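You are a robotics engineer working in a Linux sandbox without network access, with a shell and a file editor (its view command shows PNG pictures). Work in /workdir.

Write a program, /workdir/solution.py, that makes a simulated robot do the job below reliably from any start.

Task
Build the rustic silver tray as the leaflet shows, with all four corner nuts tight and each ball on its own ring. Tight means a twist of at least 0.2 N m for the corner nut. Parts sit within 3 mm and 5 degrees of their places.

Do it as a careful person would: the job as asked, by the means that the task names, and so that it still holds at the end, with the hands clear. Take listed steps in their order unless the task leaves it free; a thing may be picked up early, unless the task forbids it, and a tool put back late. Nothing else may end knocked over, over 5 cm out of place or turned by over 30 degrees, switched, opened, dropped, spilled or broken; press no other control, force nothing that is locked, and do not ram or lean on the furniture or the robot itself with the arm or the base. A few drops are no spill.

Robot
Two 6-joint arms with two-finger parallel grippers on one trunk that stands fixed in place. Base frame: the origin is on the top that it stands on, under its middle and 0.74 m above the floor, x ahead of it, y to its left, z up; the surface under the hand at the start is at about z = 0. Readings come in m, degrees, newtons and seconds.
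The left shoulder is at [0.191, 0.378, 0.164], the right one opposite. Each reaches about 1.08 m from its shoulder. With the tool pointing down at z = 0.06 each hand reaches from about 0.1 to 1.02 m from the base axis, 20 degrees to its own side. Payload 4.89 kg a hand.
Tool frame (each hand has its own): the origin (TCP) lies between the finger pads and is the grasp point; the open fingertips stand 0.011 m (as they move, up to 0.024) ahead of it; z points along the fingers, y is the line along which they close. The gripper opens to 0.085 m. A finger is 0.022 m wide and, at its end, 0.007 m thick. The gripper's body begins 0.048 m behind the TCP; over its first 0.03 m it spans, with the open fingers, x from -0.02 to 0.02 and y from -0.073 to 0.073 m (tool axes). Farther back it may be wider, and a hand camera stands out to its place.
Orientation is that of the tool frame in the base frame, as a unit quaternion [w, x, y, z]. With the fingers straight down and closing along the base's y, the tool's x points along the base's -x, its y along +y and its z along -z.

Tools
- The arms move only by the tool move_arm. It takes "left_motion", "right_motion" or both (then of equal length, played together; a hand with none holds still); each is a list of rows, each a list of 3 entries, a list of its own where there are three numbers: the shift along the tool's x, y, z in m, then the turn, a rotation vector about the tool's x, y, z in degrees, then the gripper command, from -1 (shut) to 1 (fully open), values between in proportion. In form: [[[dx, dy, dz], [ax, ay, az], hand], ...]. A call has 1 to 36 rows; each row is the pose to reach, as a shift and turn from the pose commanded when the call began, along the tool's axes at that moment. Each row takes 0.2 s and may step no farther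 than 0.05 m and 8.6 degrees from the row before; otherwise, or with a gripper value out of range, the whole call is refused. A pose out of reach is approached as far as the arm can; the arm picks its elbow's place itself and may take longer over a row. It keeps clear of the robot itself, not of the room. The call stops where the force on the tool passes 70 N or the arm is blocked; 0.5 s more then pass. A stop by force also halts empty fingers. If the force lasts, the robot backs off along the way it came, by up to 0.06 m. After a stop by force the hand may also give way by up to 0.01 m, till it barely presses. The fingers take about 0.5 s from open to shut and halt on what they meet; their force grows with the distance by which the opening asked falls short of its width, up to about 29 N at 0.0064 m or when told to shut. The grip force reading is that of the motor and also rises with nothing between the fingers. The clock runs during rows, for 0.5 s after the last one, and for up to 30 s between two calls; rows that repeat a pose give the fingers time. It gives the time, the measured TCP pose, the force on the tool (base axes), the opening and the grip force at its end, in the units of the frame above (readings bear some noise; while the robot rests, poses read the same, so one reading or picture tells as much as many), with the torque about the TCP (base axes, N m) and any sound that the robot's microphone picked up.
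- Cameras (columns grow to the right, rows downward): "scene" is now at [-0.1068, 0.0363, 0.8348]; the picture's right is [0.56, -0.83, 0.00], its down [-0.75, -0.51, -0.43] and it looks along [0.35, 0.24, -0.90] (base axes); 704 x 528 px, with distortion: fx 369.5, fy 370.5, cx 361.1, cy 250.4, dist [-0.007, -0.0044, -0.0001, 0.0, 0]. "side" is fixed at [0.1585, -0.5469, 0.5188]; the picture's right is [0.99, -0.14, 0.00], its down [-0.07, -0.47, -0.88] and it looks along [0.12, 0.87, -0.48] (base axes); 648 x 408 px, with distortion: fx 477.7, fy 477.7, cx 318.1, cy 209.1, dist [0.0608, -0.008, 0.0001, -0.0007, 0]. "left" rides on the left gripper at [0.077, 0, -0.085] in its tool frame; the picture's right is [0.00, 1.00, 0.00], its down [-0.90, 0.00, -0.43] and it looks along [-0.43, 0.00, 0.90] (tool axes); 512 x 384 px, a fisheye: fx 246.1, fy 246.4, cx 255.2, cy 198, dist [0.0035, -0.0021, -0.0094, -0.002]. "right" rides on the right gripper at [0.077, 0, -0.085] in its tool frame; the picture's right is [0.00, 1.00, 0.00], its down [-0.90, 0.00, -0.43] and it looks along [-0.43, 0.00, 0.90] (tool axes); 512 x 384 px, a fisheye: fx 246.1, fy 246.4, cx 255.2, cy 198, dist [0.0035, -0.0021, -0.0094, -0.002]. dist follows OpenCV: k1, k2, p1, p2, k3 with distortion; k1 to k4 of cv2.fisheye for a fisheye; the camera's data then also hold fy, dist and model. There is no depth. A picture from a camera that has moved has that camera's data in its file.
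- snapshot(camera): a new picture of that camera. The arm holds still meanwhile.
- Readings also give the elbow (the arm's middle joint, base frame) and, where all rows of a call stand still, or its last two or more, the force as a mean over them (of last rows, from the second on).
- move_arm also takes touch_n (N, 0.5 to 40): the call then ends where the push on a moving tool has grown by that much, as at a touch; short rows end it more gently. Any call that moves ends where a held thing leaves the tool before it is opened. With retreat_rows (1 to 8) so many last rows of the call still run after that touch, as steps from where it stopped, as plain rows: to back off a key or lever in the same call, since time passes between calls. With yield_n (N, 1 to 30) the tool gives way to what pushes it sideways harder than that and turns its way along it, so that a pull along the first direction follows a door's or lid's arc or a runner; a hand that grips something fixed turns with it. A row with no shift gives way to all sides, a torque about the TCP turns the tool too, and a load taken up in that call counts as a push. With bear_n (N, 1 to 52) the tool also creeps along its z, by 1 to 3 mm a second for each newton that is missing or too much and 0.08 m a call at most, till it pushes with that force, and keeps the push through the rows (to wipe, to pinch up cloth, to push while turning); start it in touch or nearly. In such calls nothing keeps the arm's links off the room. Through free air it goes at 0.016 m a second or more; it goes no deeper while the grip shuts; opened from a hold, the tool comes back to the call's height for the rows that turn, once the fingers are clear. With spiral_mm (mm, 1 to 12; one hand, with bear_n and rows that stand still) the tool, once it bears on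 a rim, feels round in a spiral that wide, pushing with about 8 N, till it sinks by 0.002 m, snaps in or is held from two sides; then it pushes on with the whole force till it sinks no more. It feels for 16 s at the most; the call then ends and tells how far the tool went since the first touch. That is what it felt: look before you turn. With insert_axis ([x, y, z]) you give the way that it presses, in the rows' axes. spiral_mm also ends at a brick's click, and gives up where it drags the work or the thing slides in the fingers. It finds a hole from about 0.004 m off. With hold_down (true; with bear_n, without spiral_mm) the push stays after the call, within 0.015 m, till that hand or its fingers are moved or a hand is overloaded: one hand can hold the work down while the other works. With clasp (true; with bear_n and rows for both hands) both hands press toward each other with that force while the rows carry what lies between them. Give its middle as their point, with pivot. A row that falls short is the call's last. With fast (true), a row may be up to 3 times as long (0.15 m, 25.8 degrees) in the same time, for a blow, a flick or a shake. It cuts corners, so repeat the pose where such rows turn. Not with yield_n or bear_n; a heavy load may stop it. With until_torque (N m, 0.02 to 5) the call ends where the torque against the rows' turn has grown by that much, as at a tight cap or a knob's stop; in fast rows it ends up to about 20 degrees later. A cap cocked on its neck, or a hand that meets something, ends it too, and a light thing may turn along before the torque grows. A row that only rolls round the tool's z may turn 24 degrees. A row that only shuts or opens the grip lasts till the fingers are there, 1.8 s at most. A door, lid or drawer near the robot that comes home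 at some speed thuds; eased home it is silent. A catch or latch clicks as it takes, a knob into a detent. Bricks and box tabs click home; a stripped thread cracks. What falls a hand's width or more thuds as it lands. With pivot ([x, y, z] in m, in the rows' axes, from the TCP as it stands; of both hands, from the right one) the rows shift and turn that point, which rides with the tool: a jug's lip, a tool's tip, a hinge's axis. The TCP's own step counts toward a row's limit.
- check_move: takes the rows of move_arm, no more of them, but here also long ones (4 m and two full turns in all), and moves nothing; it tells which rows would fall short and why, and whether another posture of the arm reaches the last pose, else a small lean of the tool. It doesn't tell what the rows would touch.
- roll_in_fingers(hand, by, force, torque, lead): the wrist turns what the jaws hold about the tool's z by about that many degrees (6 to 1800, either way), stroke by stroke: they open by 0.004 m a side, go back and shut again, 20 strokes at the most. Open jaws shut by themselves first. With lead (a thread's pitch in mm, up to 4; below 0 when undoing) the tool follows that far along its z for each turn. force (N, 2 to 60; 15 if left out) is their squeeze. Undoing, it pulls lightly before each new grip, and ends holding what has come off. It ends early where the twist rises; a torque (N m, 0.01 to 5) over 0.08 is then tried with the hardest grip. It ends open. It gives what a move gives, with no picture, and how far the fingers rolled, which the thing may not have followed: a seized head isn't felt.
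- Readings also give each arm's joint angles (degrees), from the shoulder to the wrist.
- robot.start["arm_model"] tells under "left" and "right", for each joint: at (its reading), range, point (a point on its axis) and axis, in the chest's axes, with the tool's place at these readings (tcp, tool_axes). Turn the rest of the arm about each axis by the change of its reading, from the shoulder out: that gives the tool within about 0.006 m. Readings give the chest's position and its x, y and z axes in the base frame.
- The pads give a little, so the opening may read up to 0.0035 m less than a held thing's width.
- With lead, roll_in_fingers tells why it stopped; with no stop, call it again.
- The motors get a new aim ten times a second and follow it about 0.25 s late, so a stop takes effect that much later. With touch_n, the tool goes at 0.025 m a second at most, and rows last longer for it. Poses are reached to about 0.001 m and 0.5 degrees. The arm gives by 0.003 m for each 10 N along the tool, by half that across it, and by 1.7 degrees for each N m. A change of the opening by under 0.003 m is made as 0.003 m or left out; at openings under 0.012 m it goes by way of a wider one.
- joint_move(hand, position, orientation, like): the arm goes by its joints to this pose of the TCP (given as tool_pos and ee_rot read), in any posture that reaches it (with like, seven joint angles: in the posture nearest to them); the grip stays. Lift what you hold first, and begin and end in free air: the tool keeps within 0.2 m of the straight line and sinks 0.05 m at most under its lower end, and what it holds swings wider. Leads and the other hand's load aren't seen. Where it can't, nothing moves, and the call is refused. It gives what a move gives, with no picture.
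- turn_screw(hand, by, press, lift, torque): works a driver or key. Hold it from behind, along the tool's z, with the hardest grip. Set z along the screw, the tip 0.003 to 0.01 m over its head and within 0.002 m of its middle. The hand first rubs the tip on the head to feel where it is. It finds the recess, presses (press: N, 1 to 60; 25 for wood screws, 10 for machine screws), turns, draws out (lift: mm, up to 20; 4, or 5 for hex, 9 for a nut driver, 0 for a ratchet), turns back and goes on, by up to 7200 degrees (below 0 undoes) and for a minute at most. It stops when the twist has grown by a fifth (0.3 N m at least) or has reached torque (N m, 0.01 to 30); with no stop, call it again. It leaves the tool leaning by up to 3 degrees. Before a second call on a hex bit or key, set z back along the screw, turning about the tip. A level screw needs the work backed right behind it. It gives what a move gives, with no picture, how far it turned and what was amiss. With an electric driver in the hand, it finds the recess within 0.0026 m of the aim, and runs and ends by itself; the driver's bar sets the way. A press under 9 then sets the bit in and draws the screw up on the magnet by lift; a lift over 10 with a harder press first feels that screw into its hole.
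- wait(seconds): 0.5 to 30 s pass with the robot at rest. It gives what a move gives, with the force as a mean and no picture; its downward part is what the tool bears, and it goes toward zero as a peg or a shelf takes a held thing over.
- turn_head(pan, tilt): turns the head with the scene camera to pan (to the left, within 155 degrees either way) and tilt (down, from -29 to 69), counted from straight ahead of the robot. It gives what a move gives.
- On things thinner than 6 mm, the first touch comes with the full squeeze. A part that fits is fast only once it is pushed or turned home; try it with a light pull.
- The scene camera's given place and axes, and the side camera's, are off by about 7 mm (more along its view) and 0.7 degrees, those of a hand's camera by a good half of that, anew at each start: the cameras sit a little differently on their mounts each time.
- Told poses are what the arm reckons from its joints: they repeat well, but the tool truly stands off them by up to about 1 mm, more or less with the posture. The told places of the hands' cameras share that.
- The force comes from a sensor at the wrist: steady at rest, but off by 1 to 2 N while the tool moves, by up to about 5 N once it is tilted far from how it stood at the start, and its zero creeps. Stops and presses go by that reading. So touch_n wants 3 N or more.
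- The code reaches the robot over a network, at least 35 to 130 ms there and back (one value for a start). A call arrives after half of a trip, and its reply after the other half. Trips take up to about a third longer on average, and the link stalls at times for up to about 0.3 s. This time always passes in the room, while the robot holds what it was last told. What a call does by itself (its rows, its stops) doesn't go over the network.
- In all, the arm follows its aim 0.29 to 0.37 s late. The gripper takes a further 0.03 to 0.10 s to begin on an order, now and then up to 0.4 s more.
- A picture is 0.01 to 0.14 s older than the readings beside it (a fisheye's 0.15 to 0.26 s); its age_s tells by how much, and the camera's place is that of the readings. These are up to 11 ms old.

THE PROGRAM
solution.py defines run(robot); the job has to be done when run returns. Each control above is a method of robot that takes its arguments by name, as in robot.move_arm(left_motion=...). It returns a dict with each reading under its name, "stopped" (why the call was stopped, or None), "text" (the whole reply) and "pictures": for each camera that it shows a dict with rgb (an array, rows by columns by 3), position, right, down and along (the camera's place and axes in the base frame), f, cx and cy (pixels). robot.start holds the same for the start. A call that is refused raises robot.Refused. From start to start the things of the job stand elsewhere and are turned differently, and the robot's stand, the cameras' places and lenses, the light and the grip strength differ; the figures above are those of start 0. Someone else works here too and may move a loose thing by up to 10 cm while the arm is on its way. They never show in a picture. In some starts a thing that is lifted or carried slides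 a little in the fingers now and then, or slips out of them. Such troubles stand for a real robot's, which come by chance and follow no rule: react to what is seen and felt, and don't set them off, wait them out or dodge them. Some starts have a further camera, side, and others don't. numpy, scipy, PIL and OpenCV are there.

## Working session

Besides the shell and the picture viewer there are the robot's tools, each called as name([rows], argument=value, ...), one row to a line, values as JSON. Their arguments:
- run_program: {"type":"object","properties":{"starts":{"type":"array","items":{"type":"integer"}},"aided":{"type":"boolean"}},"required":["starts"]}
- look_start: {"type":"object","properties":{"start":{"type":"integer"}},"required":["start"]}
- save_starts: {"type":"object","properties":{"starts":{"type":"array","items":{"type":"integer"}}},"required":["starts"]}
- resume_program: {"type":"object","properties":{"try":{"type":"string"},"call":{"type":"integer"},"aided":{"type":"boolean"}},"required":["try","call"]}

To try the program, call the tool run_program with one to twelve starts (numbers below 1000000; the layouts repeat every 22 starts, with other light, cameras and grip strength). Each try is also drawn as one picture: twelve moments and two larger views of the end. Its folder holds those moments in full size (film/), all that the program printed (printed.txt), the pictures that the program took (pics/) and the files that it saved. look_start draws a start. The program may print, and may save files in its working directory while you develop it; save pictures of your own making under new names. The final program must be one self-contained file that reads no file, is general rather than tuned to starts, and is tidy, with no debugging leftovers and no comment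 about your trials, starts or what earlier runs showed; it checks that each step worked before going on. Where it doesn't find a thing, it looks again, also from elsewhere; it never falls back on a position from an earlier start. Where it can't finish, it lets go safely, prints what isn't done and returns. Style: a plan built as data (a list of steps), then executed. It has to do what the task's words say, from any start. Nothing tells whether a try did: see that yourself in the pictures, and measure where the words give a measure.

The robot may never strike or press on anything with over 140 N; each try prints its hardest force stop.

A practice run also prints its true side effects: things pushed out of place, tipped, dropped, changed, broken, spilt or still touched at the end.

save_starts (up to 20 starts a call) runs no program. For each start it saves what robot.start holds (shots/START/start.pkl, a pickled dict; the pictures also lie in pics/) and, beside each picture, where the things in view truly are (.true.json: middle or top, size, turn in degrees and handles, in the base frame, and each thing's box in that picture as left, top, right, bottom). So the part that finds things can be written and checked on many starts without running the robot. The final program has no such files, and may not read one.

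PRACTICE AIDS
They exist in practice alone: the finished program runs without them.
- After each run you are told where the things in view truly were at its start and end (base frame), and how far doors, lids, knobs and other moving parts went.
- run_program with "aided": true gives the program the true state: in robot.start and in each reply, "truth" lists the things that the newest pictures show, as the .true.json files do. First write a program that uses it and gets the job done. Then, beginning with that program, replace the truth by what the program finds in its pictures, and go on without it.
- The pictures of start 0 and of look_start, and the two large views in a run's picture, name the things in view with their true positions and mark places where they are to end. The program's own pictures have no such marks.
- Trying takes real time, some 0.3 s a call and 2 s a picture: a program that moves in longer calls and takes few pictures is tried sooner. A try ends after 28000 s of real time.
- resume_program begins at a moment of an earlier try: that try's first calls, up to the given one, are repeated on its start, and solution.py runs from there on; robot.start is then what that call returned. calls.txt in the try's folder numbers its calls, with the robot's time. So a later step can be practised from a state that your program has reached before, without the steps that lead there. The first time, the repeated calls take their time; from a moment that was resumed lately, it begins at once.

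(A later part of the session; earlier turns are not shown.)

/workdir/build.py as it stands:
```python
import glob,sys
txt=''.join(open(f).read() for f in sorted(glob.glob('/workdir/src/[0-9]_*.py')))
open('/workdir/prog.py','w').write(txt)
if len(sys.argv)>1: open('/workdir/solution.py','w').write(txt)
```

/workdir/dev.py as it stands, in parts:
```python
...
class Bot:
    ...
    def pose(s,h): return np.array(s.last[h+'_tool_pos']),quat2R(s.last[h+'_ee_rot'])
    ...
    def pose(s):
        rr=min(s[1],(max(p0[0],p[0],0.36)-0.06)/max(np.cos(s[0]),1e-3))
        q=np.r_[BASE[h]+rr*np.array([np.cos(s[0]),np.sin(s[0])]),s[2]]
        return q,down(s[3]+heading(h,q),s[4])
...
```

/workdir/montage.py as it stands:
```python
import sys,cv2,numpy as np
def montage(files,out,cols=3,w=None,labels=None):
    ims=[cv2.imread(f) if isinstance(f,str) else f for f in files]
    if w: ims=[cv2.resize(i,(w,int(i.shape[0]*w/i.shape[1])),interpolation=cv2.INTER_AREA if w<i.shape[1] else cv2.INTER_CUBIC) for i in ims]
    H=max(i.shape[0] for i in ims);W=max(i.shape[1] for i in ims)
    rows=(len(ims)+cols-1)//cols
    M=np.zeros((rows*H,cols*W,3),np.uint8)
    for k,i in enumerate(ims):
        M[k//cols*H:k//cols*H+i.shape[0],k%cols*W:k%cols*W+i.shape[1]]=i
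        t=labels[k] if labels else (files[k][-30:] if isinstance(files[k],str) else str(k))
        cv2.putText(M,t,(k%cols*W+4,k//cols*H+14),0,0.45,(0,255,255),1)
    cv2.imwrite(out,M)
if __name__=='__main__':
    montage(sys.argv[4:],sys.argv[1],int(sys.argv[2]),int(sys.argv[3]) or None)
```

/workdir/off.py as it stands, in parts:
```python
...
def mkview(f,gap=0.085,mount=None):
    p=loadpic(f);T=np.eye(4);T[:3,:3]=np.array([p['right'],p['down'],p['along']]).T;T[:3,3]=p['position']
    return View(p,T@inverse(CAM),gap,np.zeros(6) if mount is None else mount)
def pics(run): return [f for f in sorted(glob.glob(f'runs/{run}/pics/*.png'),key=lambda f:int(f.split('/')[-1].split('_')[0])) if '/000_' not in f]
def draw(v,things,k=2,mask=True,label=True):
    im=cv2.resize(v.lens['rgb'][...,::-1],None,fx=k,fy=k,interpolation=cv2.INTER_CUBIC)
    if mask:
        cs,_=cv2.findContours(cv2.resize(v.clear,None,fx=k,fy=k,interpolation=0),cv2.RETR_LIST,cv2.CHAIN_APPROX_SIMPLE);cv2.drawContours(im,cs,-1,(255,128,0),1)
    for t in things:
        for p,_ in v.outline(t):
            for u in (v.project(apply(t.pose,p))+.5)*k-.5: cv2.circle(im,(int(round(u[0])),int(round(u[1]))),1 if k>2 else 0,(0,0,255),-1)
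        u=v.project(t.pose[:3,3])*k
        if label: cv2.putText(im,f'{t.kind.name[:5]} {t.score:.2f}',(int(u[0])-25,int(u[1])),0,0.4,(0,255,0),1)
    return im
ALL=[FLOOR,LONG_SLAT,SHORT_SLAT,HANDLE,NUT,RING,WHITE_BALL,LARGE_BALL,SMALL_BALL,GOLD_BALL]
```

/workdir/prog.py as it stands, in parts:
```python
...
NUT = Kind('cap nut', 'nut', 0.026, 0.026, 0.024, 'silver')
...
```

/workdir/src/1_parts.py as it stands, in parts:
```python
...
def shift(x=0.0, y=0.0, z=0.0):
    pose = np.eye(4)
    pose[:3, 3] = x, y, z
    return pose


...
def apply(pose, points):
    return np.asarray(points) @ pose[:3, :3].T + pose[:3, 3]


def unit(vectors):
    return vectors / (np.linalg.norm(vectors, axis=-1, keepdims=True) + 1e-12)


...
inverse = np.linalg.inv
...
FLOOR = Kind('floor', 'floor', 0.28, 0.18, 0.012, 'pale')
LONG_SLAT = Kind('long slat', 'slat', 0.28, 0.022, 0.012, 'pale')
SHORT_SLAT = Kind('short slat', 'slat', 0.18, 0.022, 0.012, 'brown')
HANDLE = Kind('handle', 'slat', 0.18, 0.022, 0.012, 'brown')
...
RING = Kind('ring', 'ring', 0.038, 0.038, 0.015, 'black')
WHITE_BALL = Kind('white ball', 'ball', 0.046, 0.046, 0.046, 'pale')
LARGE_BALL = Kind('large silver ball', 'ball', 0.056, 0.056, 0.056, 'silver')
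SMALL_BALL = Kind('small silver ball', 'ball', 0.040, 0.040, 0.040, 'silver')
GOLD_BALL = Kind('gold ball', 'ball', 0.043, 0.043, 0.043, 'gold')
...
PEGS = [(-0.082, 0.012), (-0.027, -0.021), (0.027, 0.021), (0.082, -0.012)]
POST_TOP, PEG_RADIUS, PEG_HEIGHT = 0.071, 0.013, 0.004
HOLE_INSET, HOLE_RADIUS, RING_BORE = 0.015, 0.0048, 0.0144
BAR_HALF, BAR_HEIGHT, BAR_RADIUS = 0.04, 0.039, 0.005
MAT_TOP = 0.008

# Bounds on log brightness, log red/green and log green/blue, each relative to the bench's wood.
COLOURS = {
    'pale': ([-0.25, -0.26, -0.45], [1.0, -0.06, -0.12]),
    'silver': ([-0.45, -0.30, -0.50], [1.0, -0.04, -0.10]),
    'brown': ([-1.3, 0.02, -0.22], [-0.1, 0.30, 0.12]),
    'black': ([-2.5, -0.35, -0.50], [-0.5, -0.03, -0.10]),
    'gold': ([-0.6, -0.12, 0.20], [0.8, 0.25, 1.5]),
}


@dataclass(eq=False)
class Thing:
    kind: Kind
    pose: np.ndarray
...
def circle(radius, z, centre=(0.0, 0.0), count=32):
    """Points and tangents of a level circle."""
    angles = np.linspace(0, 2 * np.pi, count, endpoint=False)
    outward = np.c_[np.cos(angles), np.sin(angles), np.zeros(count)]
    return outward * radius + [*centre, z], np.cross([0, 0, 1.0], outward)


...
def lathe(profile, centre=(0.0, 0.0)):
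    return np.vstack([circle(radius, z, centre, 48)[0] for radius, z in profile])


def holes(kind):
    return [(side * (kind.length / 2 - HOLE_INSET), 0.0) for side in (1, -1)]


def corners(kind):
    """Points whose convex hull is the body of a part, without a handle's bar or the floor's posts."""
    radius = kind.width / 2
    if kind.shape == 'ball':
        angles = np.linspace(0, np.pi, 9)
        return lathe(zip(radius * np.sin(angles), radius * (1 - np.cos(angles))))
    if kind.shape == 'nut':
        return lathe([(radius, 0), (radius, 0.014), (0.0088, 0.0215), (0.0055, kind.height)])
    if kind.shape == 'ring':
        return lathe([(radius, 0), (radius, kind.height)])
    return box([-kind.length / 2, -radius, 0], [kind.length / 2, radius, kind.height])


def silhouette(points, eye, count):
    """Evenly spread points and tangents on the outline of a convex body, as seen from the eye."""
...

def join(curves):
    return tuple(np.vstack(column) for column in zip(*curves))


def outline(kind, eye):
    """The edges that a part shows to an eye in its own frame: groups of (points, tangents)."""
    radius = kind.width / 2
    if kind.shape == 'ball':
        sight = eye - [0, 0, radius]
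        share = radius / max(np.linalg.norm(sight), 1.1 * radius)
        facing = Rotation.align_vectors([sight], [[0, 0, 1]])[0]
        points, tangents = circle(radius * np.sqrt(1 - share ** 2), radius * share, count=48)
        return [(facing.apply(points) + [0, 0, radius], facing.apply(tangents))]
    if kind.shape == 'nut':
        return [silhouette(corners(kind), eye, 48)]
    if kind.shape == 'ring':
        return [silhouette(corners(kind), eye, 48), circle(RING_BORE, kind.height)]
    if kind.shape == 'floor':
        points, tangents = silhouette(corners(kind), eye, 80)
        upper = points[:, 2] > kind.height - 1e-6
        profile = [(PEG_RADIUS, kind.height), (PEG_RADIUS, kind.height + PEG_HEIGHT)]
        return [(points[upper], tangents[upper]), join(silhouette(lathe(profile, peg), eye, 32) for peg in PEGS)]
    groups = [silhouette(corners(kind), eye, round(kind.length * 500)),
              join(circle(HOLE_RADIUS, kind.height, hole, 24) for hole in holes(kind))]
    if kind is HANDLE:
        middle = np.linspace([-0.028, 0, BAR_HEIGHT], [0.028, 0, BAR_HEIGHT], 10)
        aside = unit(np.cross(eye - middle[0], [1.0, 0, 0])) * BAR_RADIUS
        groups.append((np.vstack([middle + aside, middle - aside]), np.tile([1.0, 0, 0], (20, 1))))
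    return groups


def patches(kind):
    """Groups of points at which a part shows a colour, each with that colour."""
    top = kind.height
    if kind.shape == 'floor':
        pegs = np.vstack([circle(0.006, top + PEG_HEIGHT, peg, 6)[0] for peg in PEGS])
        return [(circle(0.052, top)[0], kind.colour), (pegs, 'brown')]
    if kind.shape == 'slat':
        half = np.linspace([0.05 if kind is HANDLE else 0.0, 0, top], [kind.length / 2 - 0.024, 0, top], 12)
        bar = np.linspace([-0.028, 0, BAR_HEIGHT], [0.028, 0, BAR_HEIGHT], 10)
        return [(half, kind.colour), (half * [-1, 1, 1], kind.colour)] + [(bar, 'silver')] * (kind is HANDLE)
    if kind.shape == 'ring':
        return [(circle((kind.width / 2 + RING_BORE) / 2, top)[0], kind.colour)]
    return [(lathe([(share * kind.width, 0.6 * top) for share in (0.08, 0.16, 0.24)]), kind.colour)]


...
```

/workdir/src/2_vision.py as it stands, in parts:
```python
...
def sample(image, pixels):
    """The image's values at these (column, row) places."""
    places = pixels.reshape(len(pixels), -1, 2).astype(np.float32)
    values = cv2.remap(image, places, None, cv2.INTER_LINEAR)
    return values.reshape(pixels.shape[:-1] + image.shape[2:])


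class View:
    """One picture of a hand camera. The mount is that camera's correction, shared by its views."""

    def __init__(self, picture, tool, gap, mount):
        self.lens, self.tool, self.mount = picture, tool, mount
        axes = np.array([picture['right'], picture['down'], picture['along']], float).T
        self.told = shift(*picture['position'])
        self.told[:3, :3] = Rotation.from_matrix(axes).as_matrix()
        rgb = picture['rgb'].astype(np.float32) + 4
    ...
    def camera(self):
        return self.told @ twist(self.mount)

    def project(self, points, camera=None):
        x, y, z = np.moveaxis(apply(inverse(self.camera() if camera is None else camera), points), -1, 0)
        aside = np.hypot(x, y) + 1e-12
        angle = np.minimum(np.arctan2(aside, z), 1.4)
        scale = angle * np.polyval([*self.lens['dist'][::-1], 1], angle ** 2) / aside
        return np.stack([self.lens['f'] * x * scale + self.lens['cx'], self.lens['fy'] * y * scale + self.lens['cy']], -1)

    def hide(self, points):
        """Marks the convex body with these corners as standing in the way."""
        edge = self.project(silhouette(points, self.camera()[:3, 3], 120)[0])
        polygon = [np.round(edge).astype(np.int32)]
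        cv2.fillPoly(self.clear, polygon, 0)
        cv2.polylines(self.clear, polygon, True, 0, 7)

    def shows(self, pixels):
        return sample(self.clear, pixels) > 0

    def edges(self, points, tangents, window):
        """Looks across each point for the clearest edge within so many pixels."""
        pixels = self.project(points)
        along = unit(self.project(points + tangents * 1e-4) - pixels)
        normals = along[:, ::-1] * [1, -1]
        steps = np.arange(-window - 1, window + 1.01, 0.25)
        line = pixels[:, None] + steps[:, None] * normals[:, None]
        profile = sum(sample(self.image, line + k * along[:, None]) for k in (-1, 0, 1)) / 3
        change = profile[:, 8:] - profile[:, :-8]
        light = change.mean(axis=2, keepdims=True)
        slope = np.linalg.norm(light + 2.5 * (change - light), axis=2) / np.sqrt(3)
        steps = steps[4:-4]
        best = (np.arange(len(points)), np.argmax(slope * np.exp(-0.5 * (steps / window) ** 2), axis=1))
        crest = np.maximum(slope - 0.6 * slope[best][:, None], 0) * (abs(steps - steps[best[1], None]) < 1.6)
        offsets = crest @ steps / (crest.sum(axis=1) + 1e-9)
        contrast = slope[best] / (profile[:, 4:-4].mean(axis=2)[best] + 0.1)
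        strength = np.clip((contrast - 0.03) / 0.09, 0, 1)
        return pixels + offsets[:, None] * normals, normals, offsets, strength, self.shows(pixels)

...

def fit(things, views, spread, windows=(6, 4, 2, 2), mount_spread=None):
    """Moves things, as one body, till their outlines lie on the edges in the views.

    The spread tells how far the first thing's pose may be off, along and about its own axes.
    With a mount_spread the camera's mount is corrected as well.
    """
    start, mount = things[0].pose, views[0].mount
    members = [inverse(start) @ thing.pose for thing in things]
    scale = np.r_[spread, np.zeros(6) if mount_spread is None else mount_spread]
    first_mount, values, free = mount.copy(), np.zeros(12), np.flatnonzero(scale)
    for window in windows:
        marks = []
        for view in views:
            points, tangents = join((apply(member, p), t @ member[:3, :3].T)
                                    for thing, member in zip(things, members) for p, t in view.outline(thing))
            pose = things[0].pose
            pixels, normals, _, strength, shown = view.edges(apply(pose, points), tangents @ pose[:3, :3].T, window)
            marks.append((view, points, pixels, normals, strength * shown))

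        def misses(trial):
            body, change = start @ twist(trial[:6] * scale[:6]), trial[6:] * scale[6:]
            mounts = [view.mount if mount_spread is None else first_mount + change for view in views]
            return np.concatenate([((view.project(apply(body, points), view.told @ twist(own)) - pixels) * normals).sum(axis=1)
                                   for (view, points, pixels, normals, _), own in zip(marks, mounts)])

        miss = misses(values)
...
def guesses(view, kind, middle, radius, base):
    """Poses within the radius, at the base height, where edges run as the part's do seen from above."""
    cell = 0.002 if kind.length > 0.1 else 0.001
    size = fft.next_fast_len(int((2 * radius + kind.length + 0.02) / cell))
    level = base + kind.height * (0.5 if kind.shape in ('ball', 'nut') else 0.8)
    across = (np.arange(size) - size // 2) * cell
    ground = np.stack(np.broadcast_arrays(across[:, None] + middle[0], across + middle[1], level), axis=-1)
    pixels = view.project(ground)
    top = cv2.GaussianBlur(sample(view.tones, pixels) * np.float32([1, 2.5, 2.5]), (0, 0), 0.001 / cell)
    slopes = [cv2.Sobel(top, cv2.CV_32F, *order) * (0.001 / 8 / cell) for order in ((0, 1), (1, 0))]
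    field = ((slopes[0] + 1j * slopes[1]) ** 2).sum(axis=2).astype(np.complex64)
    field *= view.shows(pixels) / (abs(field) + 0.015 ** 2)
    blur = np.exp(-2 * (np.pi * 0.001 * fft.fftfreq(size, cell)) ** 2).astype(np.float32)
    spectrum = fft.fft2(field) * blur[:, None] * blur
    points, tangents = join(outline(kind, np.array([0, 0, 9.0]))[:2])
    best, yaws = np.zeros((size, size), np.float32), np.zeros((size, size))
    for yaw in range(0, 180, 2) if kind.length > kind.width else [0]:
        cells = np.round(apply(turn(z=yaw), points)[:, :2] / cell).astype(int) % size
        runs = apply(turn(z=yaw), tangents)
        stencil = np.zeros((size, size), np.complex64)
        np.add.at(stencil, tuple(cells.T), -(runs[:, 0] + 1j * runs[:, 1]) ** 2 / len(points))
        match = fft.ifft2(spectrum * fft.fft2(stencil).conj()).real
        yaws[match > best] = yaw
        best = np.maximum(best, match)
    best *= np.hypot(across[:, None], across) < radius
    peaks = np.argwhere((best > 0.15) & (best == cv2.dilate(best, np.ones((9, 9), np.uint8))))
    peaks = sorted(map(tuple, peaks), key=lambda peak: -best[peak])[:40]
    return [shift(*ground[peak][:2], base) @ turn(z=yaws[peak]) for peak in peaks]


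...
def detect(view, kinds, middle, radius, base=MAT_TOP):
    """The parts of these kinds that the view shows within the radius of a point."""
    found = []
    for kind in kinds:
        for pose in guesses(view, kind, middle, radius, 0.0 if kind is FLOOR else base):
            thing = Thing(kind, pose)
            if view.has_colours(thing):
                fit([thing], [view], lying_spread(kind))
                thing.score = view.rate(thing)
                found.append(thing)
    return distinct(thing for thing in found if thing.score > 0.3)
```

View /workdir/v/m1.png

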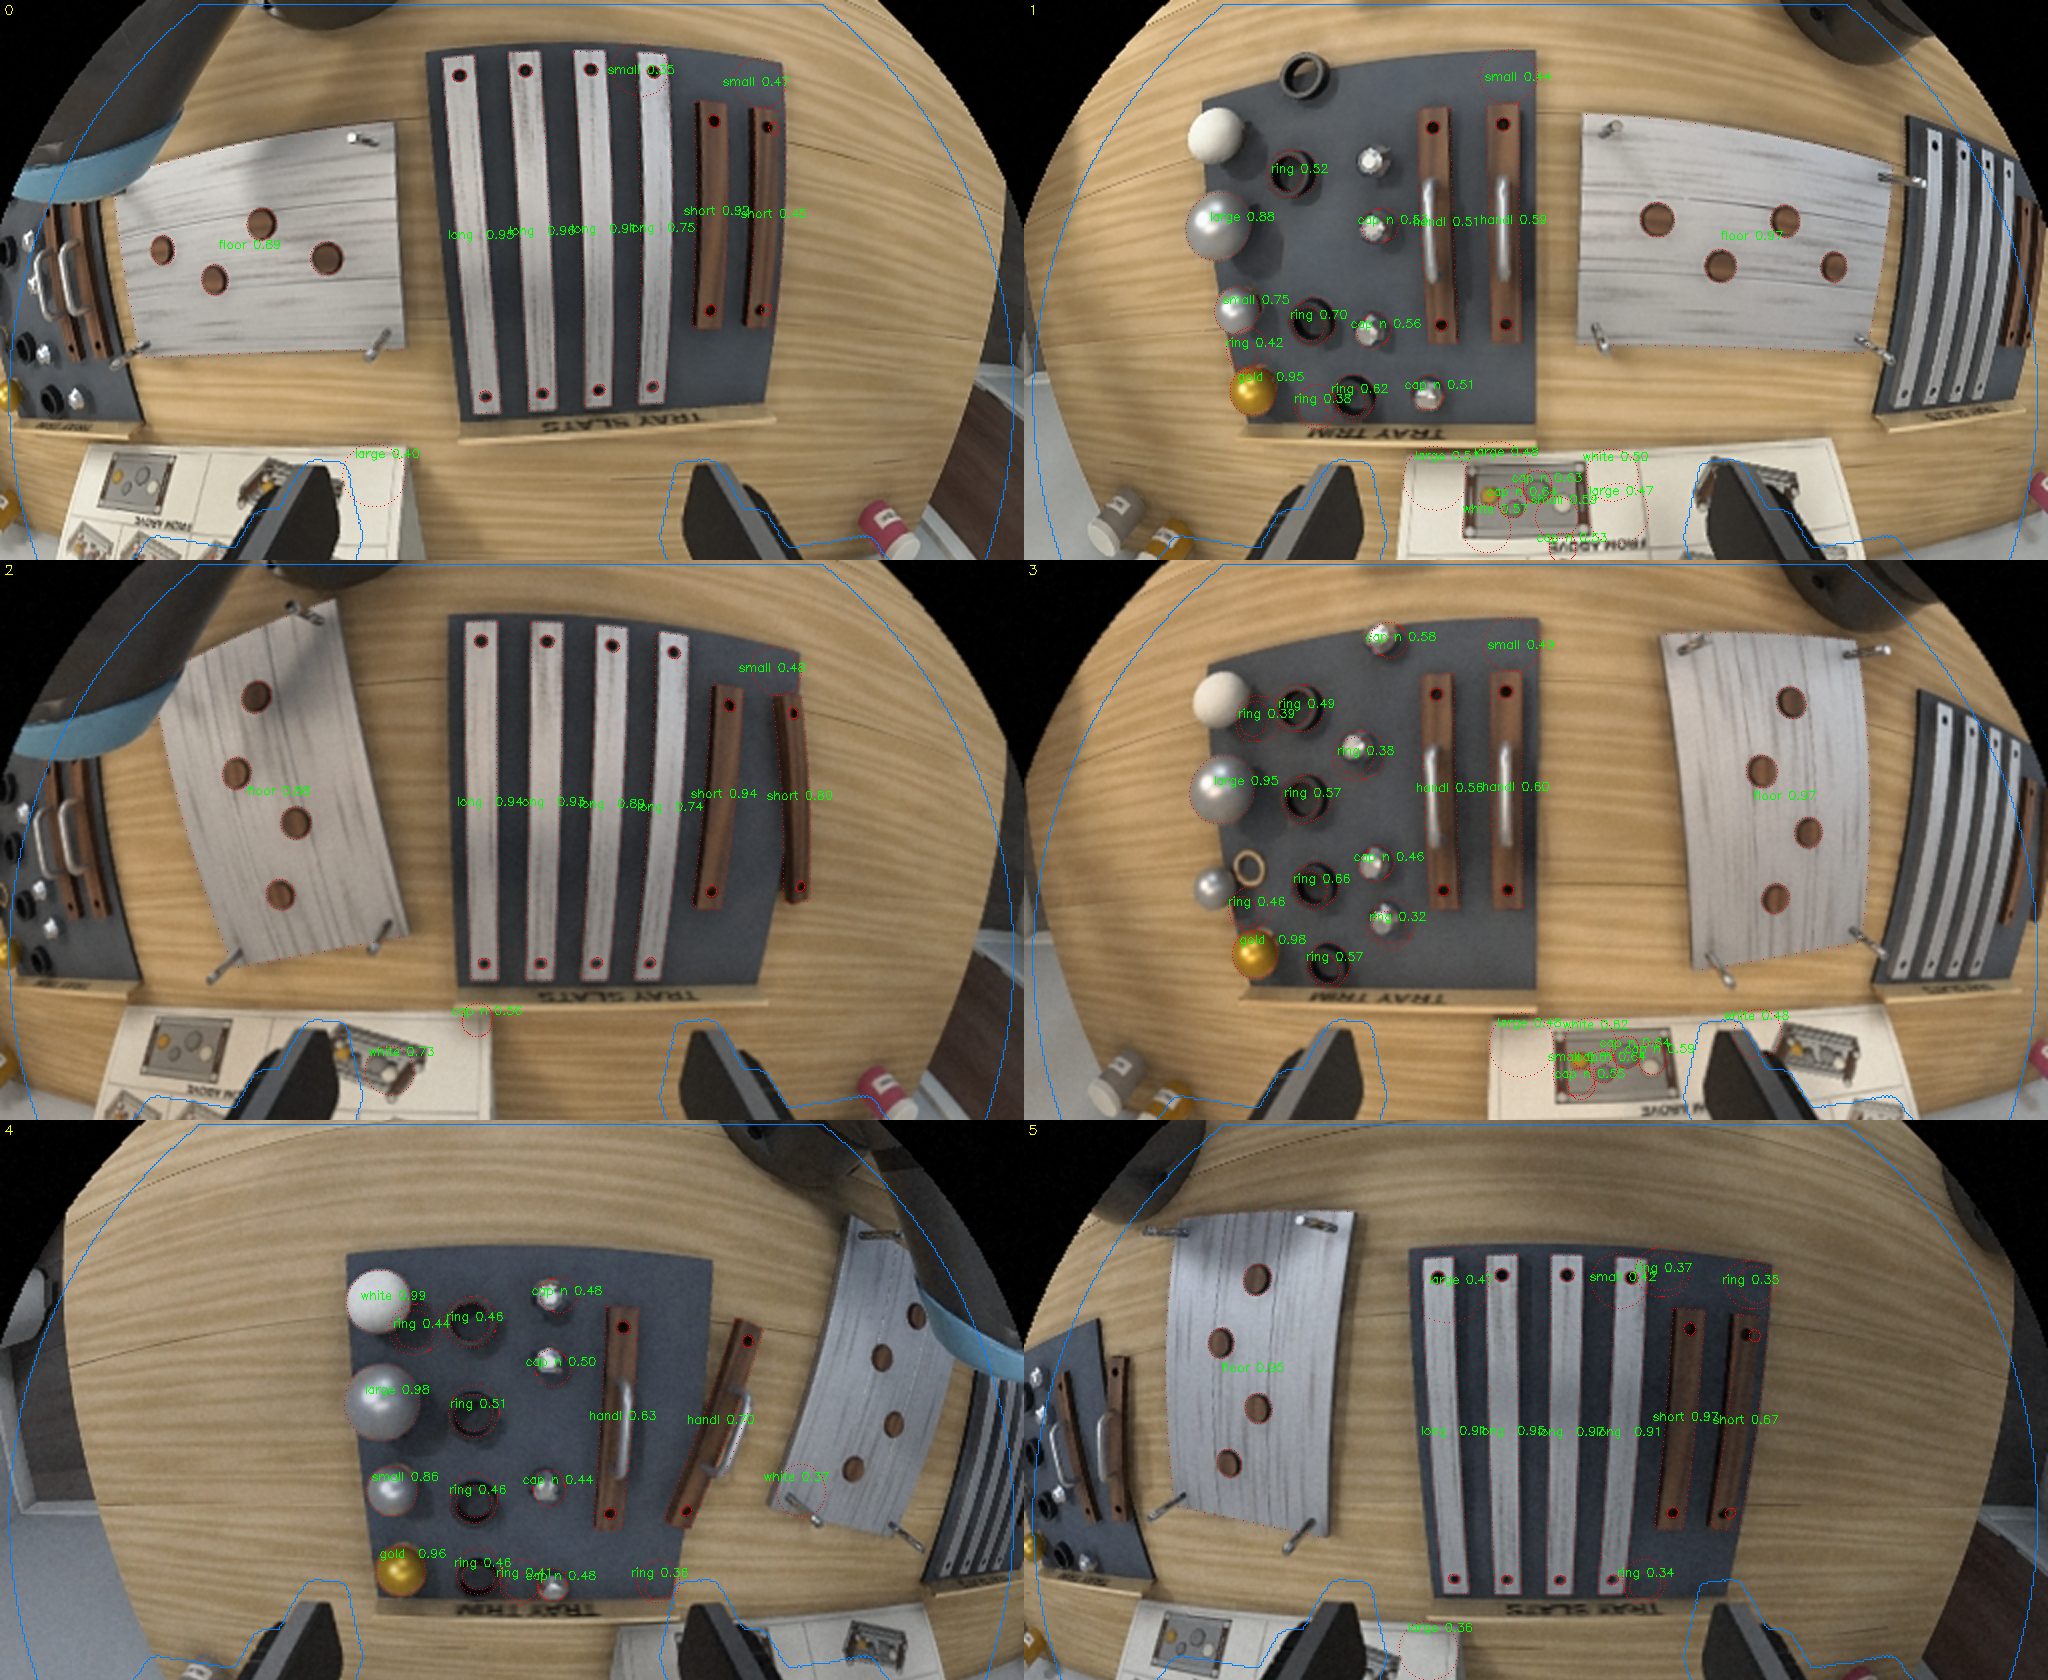

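```bash
cd /workdir && cat > t2.py <<'E'
from off import *
def crop(v,c,size=0.07,S=150):
    e=v.camera()[:3,3];a=unit(np.array(c)-e);r=unit(np.cross(a,[1.,0,0]))*-1;d=np.cross(a,r)
    g=np.linspace(-size/2,size/2,S);G=np.array(c)+g[None,:,None]*r+g[:,None,None]*d
    uv=v.project(G).astype(np.float32);im=cv2.remap(v.image,uv,None,cv2.INTER_CUBIC)[...,::-1]
    return np.clip(190*np.maximum(im,0)**0.8,0,255).astype(np.uint8).copy()
if __name__=='__main__':
  rows=[]
  for run,si,hi in (('008_start14',3,[8,9]),('008_start16',3,[8,9]),('008_start15',4,[12,13]),('008_start7',3,[8,9]),('008_start8',4,[12,13]),('008_start17',3,[8,9])):
    F=pics(run);T=json.load(open(f'runs/{run}/truth.json'));R=[t['centre'] for t in T if t['name']=='ball ring']
    R=sorted(R)
    vs=mkview(F[si]);h=[mkview(F[i]) for i in hi]
    N=[t.pose[:3,3]+[0,0,.012] for t in detect(h[0],[NUT],h[0].tool[:2,3],0.16) if t.pose[0,3]<.45]
    print(run,len(R),len(N))
    ims=[crop(vs,c) for c in R[:2]]+[crop(h[0],R[0]),crop(h[0],R[1]),crop(h[1],R[-1])]
    N=(N*3)[:3] if N else R[:3]
    ims+=[crop(vs,c,.05) for c in N[:2]]+[crop(h[0],c,.05) for c in N]
    rows+=ims
  montage(rows,'v/m1.png',10,labels=['']*99)
E
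python3 t2.py
```

```text
008_start14 4 9
008_start16 4 7
008_start15 4 3
008_start7 4 7
008_start8 4 9
008_start17 4 6
```

View /workdir/v/m1.png

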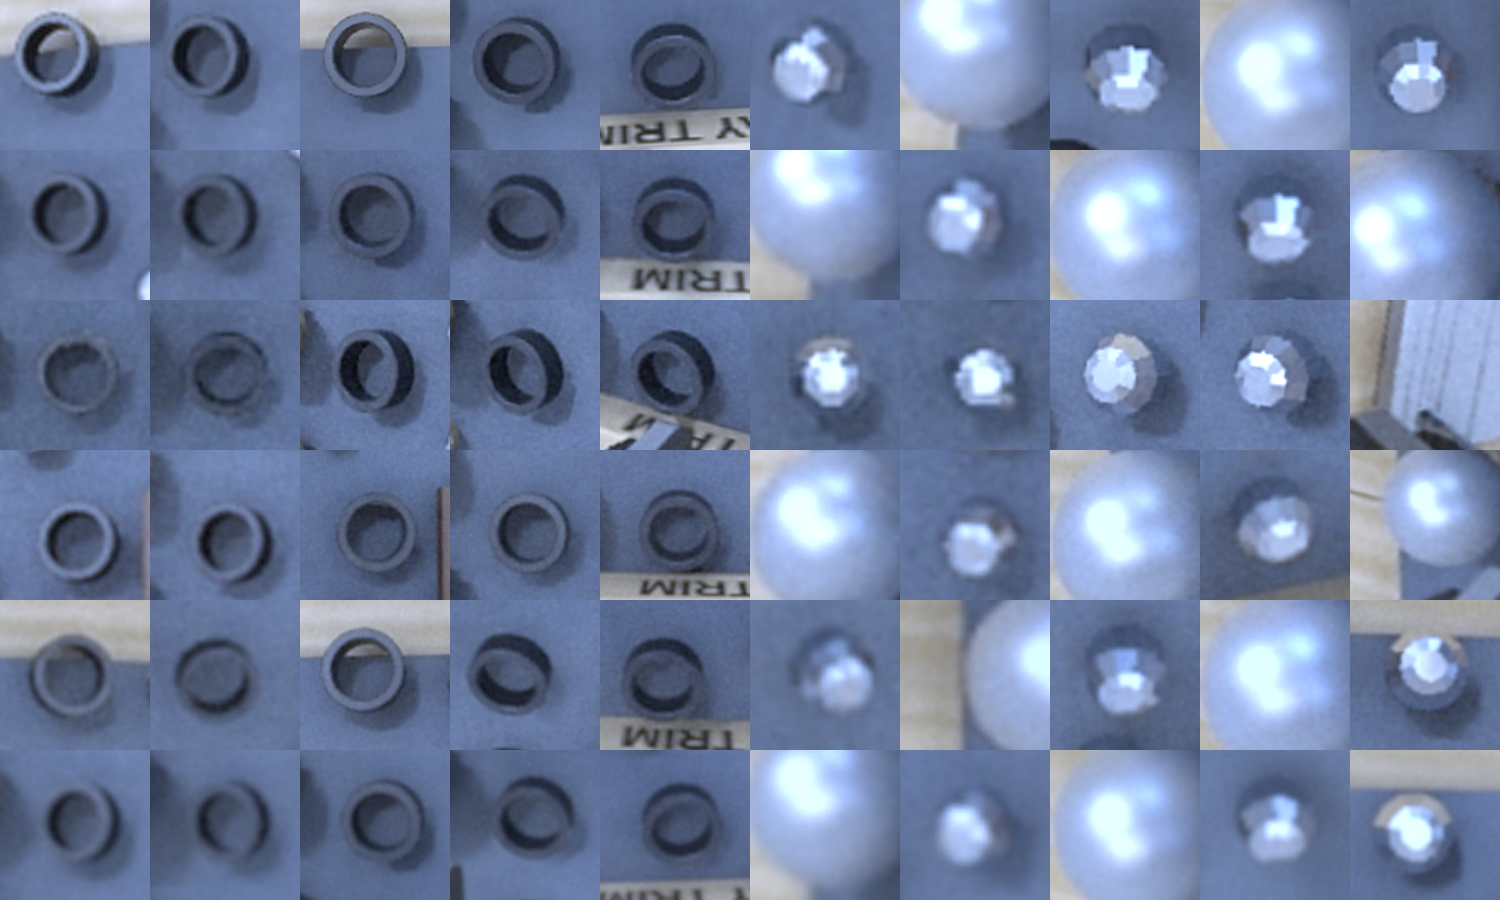

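```bash
cd /workdir && python3 - <<'E'
import re
f='src/1_parts.py';s=open(f).read()
a=s.index('# Bounds on log brightness');b=s.index('@dataclass(eq=False)')
s=s[:a]+'''# Bounds on log brightness, log red/green and log green/blue, each relative to the bench's wood.
COLOURS = {
    'pale': ([-0.25, -0.26, -0.45], [1.0, -0.05, -0.10]),
    'silver': ([-0.35, -0.30, -0.50], [1.0, -0.04, -0.10]),
    'brown': ([-1.3, 0.02, -0.22], [-0.1, 0.30, 0.12]),
    'black': ([-2.5, -0.35, -0.50], [-0.2, -0.03, -0.10]),
    'gold': ([-0.6, -0.12, 0.20], [0.8, 0.25, 1.5]),
}
# The mix of red, green and blue in which a colour exceeds what usually lies round it.
EXCESS = {'pale': (-0.5, 0, 1), 'silver': (-0.5, 0, 1), 'brown': (1, 0, -1.5), 'gold': (1, 0, -1.5), 'black': (-1, -1, -1)}


'''+s[b:]
s=s.replace('''    """Points and tangents of a level circle."""''','''    """Points and tangents of a level circle, clockwise from above.''' + '"""')
s=s.replace("np.cross([0, 0, 1.0], outward)","np.cross(outward, [0, 0, 1.0])")
a=s.index('def join(');b=s.index('def patches(')
s=s[:a]+'''def join(curves):
    return tuple(np.vstack(column) for column in zip(*curves))


def edge(curve, colour, keep=slice(None)):
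    """A curve, or a piece of it, with the colour that is expected on its inner side."""
    points, tangents = curve[0][keep], curve[1][keep]
    return points, tangents, np.tile(EXCESS[colour], (len(points), 1))


def outline(kind, eye):
    """The edges that a part shows to an eye in its own frame, in groups."""
    radius, top = kind.width / 2, kind.height
    if kind.shape == 'ball':
        sight = eye - [0, 0, radius]
        share = radius / max(np.linalg.norm(sight), 1.1 * radius)
        facing = Rotation.align_vectors([sight], [[0, 0, 1]])[0]
        points, tangents = circle(radius * np.sqrt(1 - share ** 2), radius * share, count=48)
        return [edge((facing.apply(points) + [0, 0, radius], facing.apply(tangents)), kind.colour)]
    rim = silhouette(corners(kind), eye, max(40, round(kind.length * 500)))
    if kind.shape == 'nut':
        return [join([edge(rim, kind.colour), edge(circle(*NUT_PROFILE[2]), kind.colour)])]
    if kind.shape == 'ring':
        outer, foot = circle(radius, top), circle(RING_BORE, 0.0)
        wall = (outer[0][:, :2] @ eye[:2] / radius - radius) / eye[2]
        lower = rim[0][:, 2] < top - 1e-6
        return [join([edge(circle(RING_BORE, top), 'black'), edge(outer, 'pale', wall > 0.12),
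                      edge(outer, 'black', wall < 0.12), edge(rim, 'black', lower), edge(foot, 'pale', wall < -0.2)])]
    if kind.shape == 'floor':
        profile = [(PEG_RADIUS, top), (PEG_RADIUS, top + PEG_HEIGHT)]
        return [edge(rim, kind.colour, rim[0][:, 2] > top - 1e-6),
                join(edge(silhouette(lathe(profile, peg), eye, 32), 'brown') for peg in PEGS)]
    face = silhouette(corners(kind)[1::2], eye, len(rim[0]))
    groups = [edge(face, kind.colour), join(edge(circle(HOLE_RADIUS, top, hole, 24), 'black') for hole in holes(kind))]
    if kind is HANDLE:
        middle = np.linspace([-0.028, 0, BAR_HEIGHT], [0.028, 0, BAR_HEIGHT], 10)
        aside = unit(np.cross(eye - middle[0], [1.0, 0, 0])) * BAR_RADIUS
        groups.append(join(edge((middle + side * aside, np.tile([side, 0.0, 0], (10, 1))), 'silver') for side in (1, -1)))
    return groups


'''+s[b:]
s=s.replace("return lathe([(radius, 0), (radius, 0.014), (0.0088, 0.0215), (0.0055, kind.height)])","return lathe(NUT_PROFILE)")
s=s.replace("MAT_TOP = 0.008","NUT_PROFILE = [(0.013, 0.0), (0.013, 0.014), (0.0088, 0.0215), (0.0055, 0.024)]\nMAT_TOP = 0.008")
s=s.replace('''    return [(lathe([(share * kind.width, 0.6 * top) for share in (0.08, 0.16, 0.24)]), kind.colour)]''','''    level = 0.9 * top if kind.shape == 'nut' else 0.5 * top
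    return [(lathe([(share * kind.width, level) for share in (0.08, 0.16, 0.24)]), kind.colour)]''')
open(f,'w').write(s)

f='src/2_vision.py';s=open(f).read()
a=s.index('    def edges(');b=s.index('def fit(')
s=s[:a]+'''    def edges(self, pose, curve, window):
        """Looks across each point of a posed curve for the likeliest edge within so many pixels."""
        points, tangents, excess = curve
        pixels = self.project(apply(pose, points))
        along = unit(self.project(apply(pose, points + tangents * 1e-4)) - pixels)
        inward = along[:, ::-1] * [-1, 1]
        steps = np.arange(-window - 1, window + 1.01, 0.25)
        line = pixels[:, None] + steps[:, None] * inward[:, None]
        before, level, after = (sample(self.image, line + k * along[:, None]) for k in (-1, 0, 1))
        profile, steps = (before + level + after) / 3, steps[4:-4]
        change = profile[:, 8:] - profile[:, :-8]
        slope, drift = colour_size(change), colour_size((after - before)[:, 4:-4])
        belief = np.where((change * excess[:, None]).sum(axis=2) > 0, 1.0, 0.3) * slope ** 2 / (slope ** 2 + 3 * drift ** 2 + 1e-9)
        best = (np.arange(len(points)), np.argmax(slope * belief * np.exp(-0.5 * (steps / window) ** 2), axis=1))
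        crest = np.maximum(slope - 0.6 * slope[best][:, None], 0) * (abs(steps - steps[best[1], None]) < 1.3)
        offsets = crest @ steps / (crest.sum(axis=1) + 1e-9)
        contrast = slope[best] / (profile[:, 4:-4].mean(axis=2)[best] + 0.1)
        strength = np.clip((contrast - 0.03) / 0.09, 0, 1) * belief[best]
        return pixels + offsets[:, None] * inward, inward, offsets, strength, self.shows(pixels)

    def outline(self, thing):
        """The thing's groups of edges, in its own frame, as they face this camera."""
        return outline(thing.kind, apply(inverse(thing.pose), self.camera()[:3, 3]))

    def support(self, thing):
        """For each group of the thing's edges: the share that is in view, and the share of that found."""
        shares = []
        for curve in self.outline(thing):
            if len(curve[0]):
                _, _, offsets, strength, shown = self.edges(thing.pose, curve, 2)
                found = (strength * np.exp(-(offsets / 1.8) ** 2))[shown]
                shares.append((shown.mean(), found.sum() / max(len(found), 6)))
        return np.array(shares)

    def tones_at(self, points):
        pixels = self.project(points)
        return sample(self.tones, pixels)[self.shows(pixels)]

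    def has_colours(self, thing):
        for points, colour in patches(thing.kind):
            tones = self.tones_at(apply(thing.pose, points))
            if len(tones) < 3 or not is_colour(np.median(tones, axis=0), colour):
                return False
        return True

    def rate(self, thing):
        """How well the picture shows the thing at its pose, from 0 to 1."""
        if not self.has_colours(thing):
            return 0.0
        shown, found = self.support(thing).T
        return (found.mean() + found.min()) / 2 * min(1.0, shown.mean() / 0.75)

    def stands_out(self, thing):
        """Whether a round thing differs from its surroundings, unlike a print or a glint."""
        around = self.tones_at(apply(thing.pose, circle(thing.kind.width / 2 + 0.008, thing.kind.height / 2)[0]))
        return len(around) > 8 and is_colour(around, 'pale').mean() < 0.3


'''+s[b:]
s=s.replace('''class View:''','''def colour_size(change):
    """The size of changes in red, green and blue; hue counts for more than brightness."""
    light = change.mean(axis=-1, keepdims=True)
    return np.linalg.norm(light + 2.5 * (change - light), axis=-1) / np.sqrt(3)


def is_colour(tones, colour):
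    low, high = COLOURS[colour]
    return ((tones > low) & (tones < high)).all(axis=-1)


class View:''')
s=s.replace('''            points, tangents = join((apply(member, p), t @ member[:3, :3].T)
                                    for thing, member in zip(things, members) for p, t in view.outline(thing))
            pose = things[0].pose
            pixels, normals, _, strength, shown = view.edges(apply(pose, points), tangents @ pose[:3, :3].T, window)
            marks.append((view, points, pixels, normals, strength * shown))''','''            curve = join((apply(member, points), tangents @ member[:3, :3].T, excess)
                         for thing, member in zip(things, members) for points, tangents, excess in view.outline(thing))
            pixels, normals, _, strength, shown = view.edges(things[0].pose, curve, window)
            marks.append((view, curve[0], pixels, normals, strength * shown))''')
s=s.replace("points, tangents = join(outline(kind, np.array([0, 0, 9.0]))[:2])","points, tangents, _ = join(outline(kind, np.array([0, 0, 9.0]))[:2])")
s=s.replace('''                thing.score = view.rate(thing)
                found.append(thing)''','''                thing.score = view.rate(thing) * (kind.length > kind.width or view.stands_out(thing))
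                found.append(thing)''')
s=s.replace("        edge = self.project(silhouette(points, self.camera()[:3, 3], 120)[0])\n        polygon = [np.round(edge).astype(np.int32)]","        rim = self.project(silhouette(points, self.camera()[:3, 3], 120)[0])\n        polygon = [np.round(rim).astype(np.int32)]")
s=s.replace("thing.score > 0.3)","thing.score > 0.2)")
open(f,'w').write(s)
s=open('off.py').read().replace("for p,_ in v.outline(t)","for p,_,_ in v.outline(t)");open('off.py','w').write(s)
E
python3 build.py && cat > t3.py <<'E'
from off import *
v=mkview(pics('008_start14')[3])
for k in (FLOOR,LONG_SLAT,HANDLE,NUT,RING,GOLD_BALL):
    t=Thing(k,shift(.3,.1,.008))
    for c in v.outline(t):
        px,inw,*_=v.edges(t.pose,c,2);p0=v.project(apply(t.pose,c[0]))
        n=len(p0) if not(len(p0) in(48,128) and k.length>.1) else len(p0)//(2 if len(p0)==48 else 4)
        print(k.name,len(p0),(((p0[:n].mean(0)-p0[:n])*inw[:n]).sum(1)>0).mean())
E
python3 t3.py
```

```text
floor 140 1.0
floor 128 1.0
long slat 140 1.0
long slat 48 1.0
handle 90 1.0
handle 48 1.0
handle 20 1.0
cap nut 72 1.0
ring 90 1.0
gold ball 48 1.0
```

```bash
cd /workdir && python3 - <<'E'
f='src/1_parts.py';s=open(f).read()
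s=s.replace('''    groups = [edge(face, kind.colour), join(edge(circle(HOLE_RADIUS, top, hole, 24), 'black') for hole in holes(kind))]
''','''    walled = walls_shown(face, eye) > 0.15
    groups = [join([edge(face, kind.colour, ~walled), edge(face, 'pale', walled)]),
              join(edge(circle(HOLE_RADIUS, top, hole, 24), 'black') for hole in holes(kind))]
''')
s=s.replace("wall = (outer[0][:, :2] @ eye[:2] / radius - radius) / eye[2]","wall = walls_shown(outer, eye)")
s=s.replace('''def outline(kind, eye):''','''def walls_shown(curve, eye):
    """For each point of a level rim: how wide the wall under it looks, per height of wall."""
    return (np.cross([0, 0, 1.0], curve[1]) * (eye - curve[0])).sum(axis=1) / eye[2]


def outline(kind, eye):''')
open(f,'w').write(s)
E
python3 build.py; cat > ev1.py <<'E'
from off import *
import sys,pickle
from multiprocessing import Pool
NAMES={'plank floor':FLOOR,'long slat':LONG_SLAT,'short slat':SHORT_SLAT,'tray handle':HANDLE,'ball ring':RING,'white plastered ball':WHITE_BALL,'large silver ball':LARGE_BALL,'small silver ball':SMALL_BALL}
def one(run):
    cv2.setNumThreads(1)
    F=pics(run);out=[]
    for f in F:
        v=mkview(f)
        if abs(v.tool[2,3]-.3)>.01: continue
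        if (f.endswith('right.png'))==(run[9:] in '7 14 16 17 18 28'.split()): continue
        out.append((f,[(t.kind.name,t.pose,t.score) for t in detect(v,ALL,v.tool[:2,3],0.25)]))
    return run,out
if __name__=='__main__':
    runs=[r[5:] for r in sorted(glob.glob('runs/008_*'))]
    R=Pool(2).map(one,runs);pickle.dump(R,open('v/ev1.pkl','wb'))
    for run,out in R:
        cl=[]
        for f,T in out:
            for n,p,s in T:
                for c in cl:
                    if c[0]==n and np.linalg.norm(c[1]-p[:2,3])<.012: c[2].append(s);break
                else: cl.append([n,p[:2,3],[s]])
        txt=run[9:]
        for k,cnt in zip(ALL,(1,4,2,2,4,4,1,1,1,1)):
            L=sorted([c for c in cl if c[0]==k.name],key=lambda c:-max(c[2]))
            txt+=f' |{k.name[:5]} '+' '.join(f'{max(c[2])*100:.0f}'+("'"*(len(c[2])-1) if k.length<.1 else '') for c in L[:cnt])+(' X'+' '.join(f'{max(c[2])*100:.0f}' for c in L[cnt:cnt+2]) if L[cnt:] else '')
        print(txt)
E
time python3 ev1.py
```

```text
10 |floor 92 |long  90 88 88 86 X31 |short 86 |handl 77 76 |cap n 57' 57' 54' 45' |ring 74' 73' 71' 68' X53 34 |white 96' X33 |large 91' |small 77' X40 |gold  90'
14 |floor 93 |long  96 96 95 94 |short 94 94 |handl 77 65 |cap n 65 64 63 62 |ring 81 81 77 75 X27 26 |white  |large  |small 82 X43 41 |gold  
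15 |floor 93 |long  95 94 94 94 |short 91 89 |handl 77 69 |cap n 64 61' 58' 58' X22 |ring 82' 73 72' 72' X38 31 |white 97 X34 |large 93 |small 85 X41 |gold  94
16 |floor 94 |long  94 93 93 92 |short 91 73 |handl 76 68 |cap n 64 60 59 48 |ring 78 76 75 74 X53 30 |white  |large  |small 41 X37 |gold  
17 |floor 94 |long  89 86 84 84 |short 88 81 |handl 76 69 |cap n 60 60 56 44 |ring 76 71 67 66 X32 30 |white  |large 77 X33 |small 68 X42 40 |gold  
18 |floor 93 |long  95 95 95 94 |short 96 95 |handl 71 63 |cap n 62 58 52 51 |ring 82 79 78 75 X24 23 |white  |large  |small 73 X43 38 |gold  
28 |floor 93 |long  93 92 92 92 |short 92 88 |handl 78 76 |cap n 61 59 55 52 |ring 82 78 77 74 X29 27 |white  |large 89 |small 79 X41 37 |gold  
3 |floor 93 |long  97 95 94 93 |short 93 |handl 74 73 |cap n 65' 63' 62' 61' |ring 87' 83' 79' 73' X24 23 |white 98' X23 |large 96' |small 82' X36 |gold  94'
7 |floor 93 |long  87 86 86 85 |short 87 80 X48 |handl 68 61 |cap n 58 57 49 44 |ring 75 75 74 67 X36 35 |white  |large  |small 72 X39 38 |gold  86
8 |floor 93 |long  93 93 92 90 |short 87 |handl 76 76 |cap n 64' 63' 62' 60' |ring 80' 77' 73' 71' X47 29 |white 97' X26 |large 94' |small 85' X37 |gold  90'
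real	1m14.003s
user	2m2.384s
sys	0m1.942s
```

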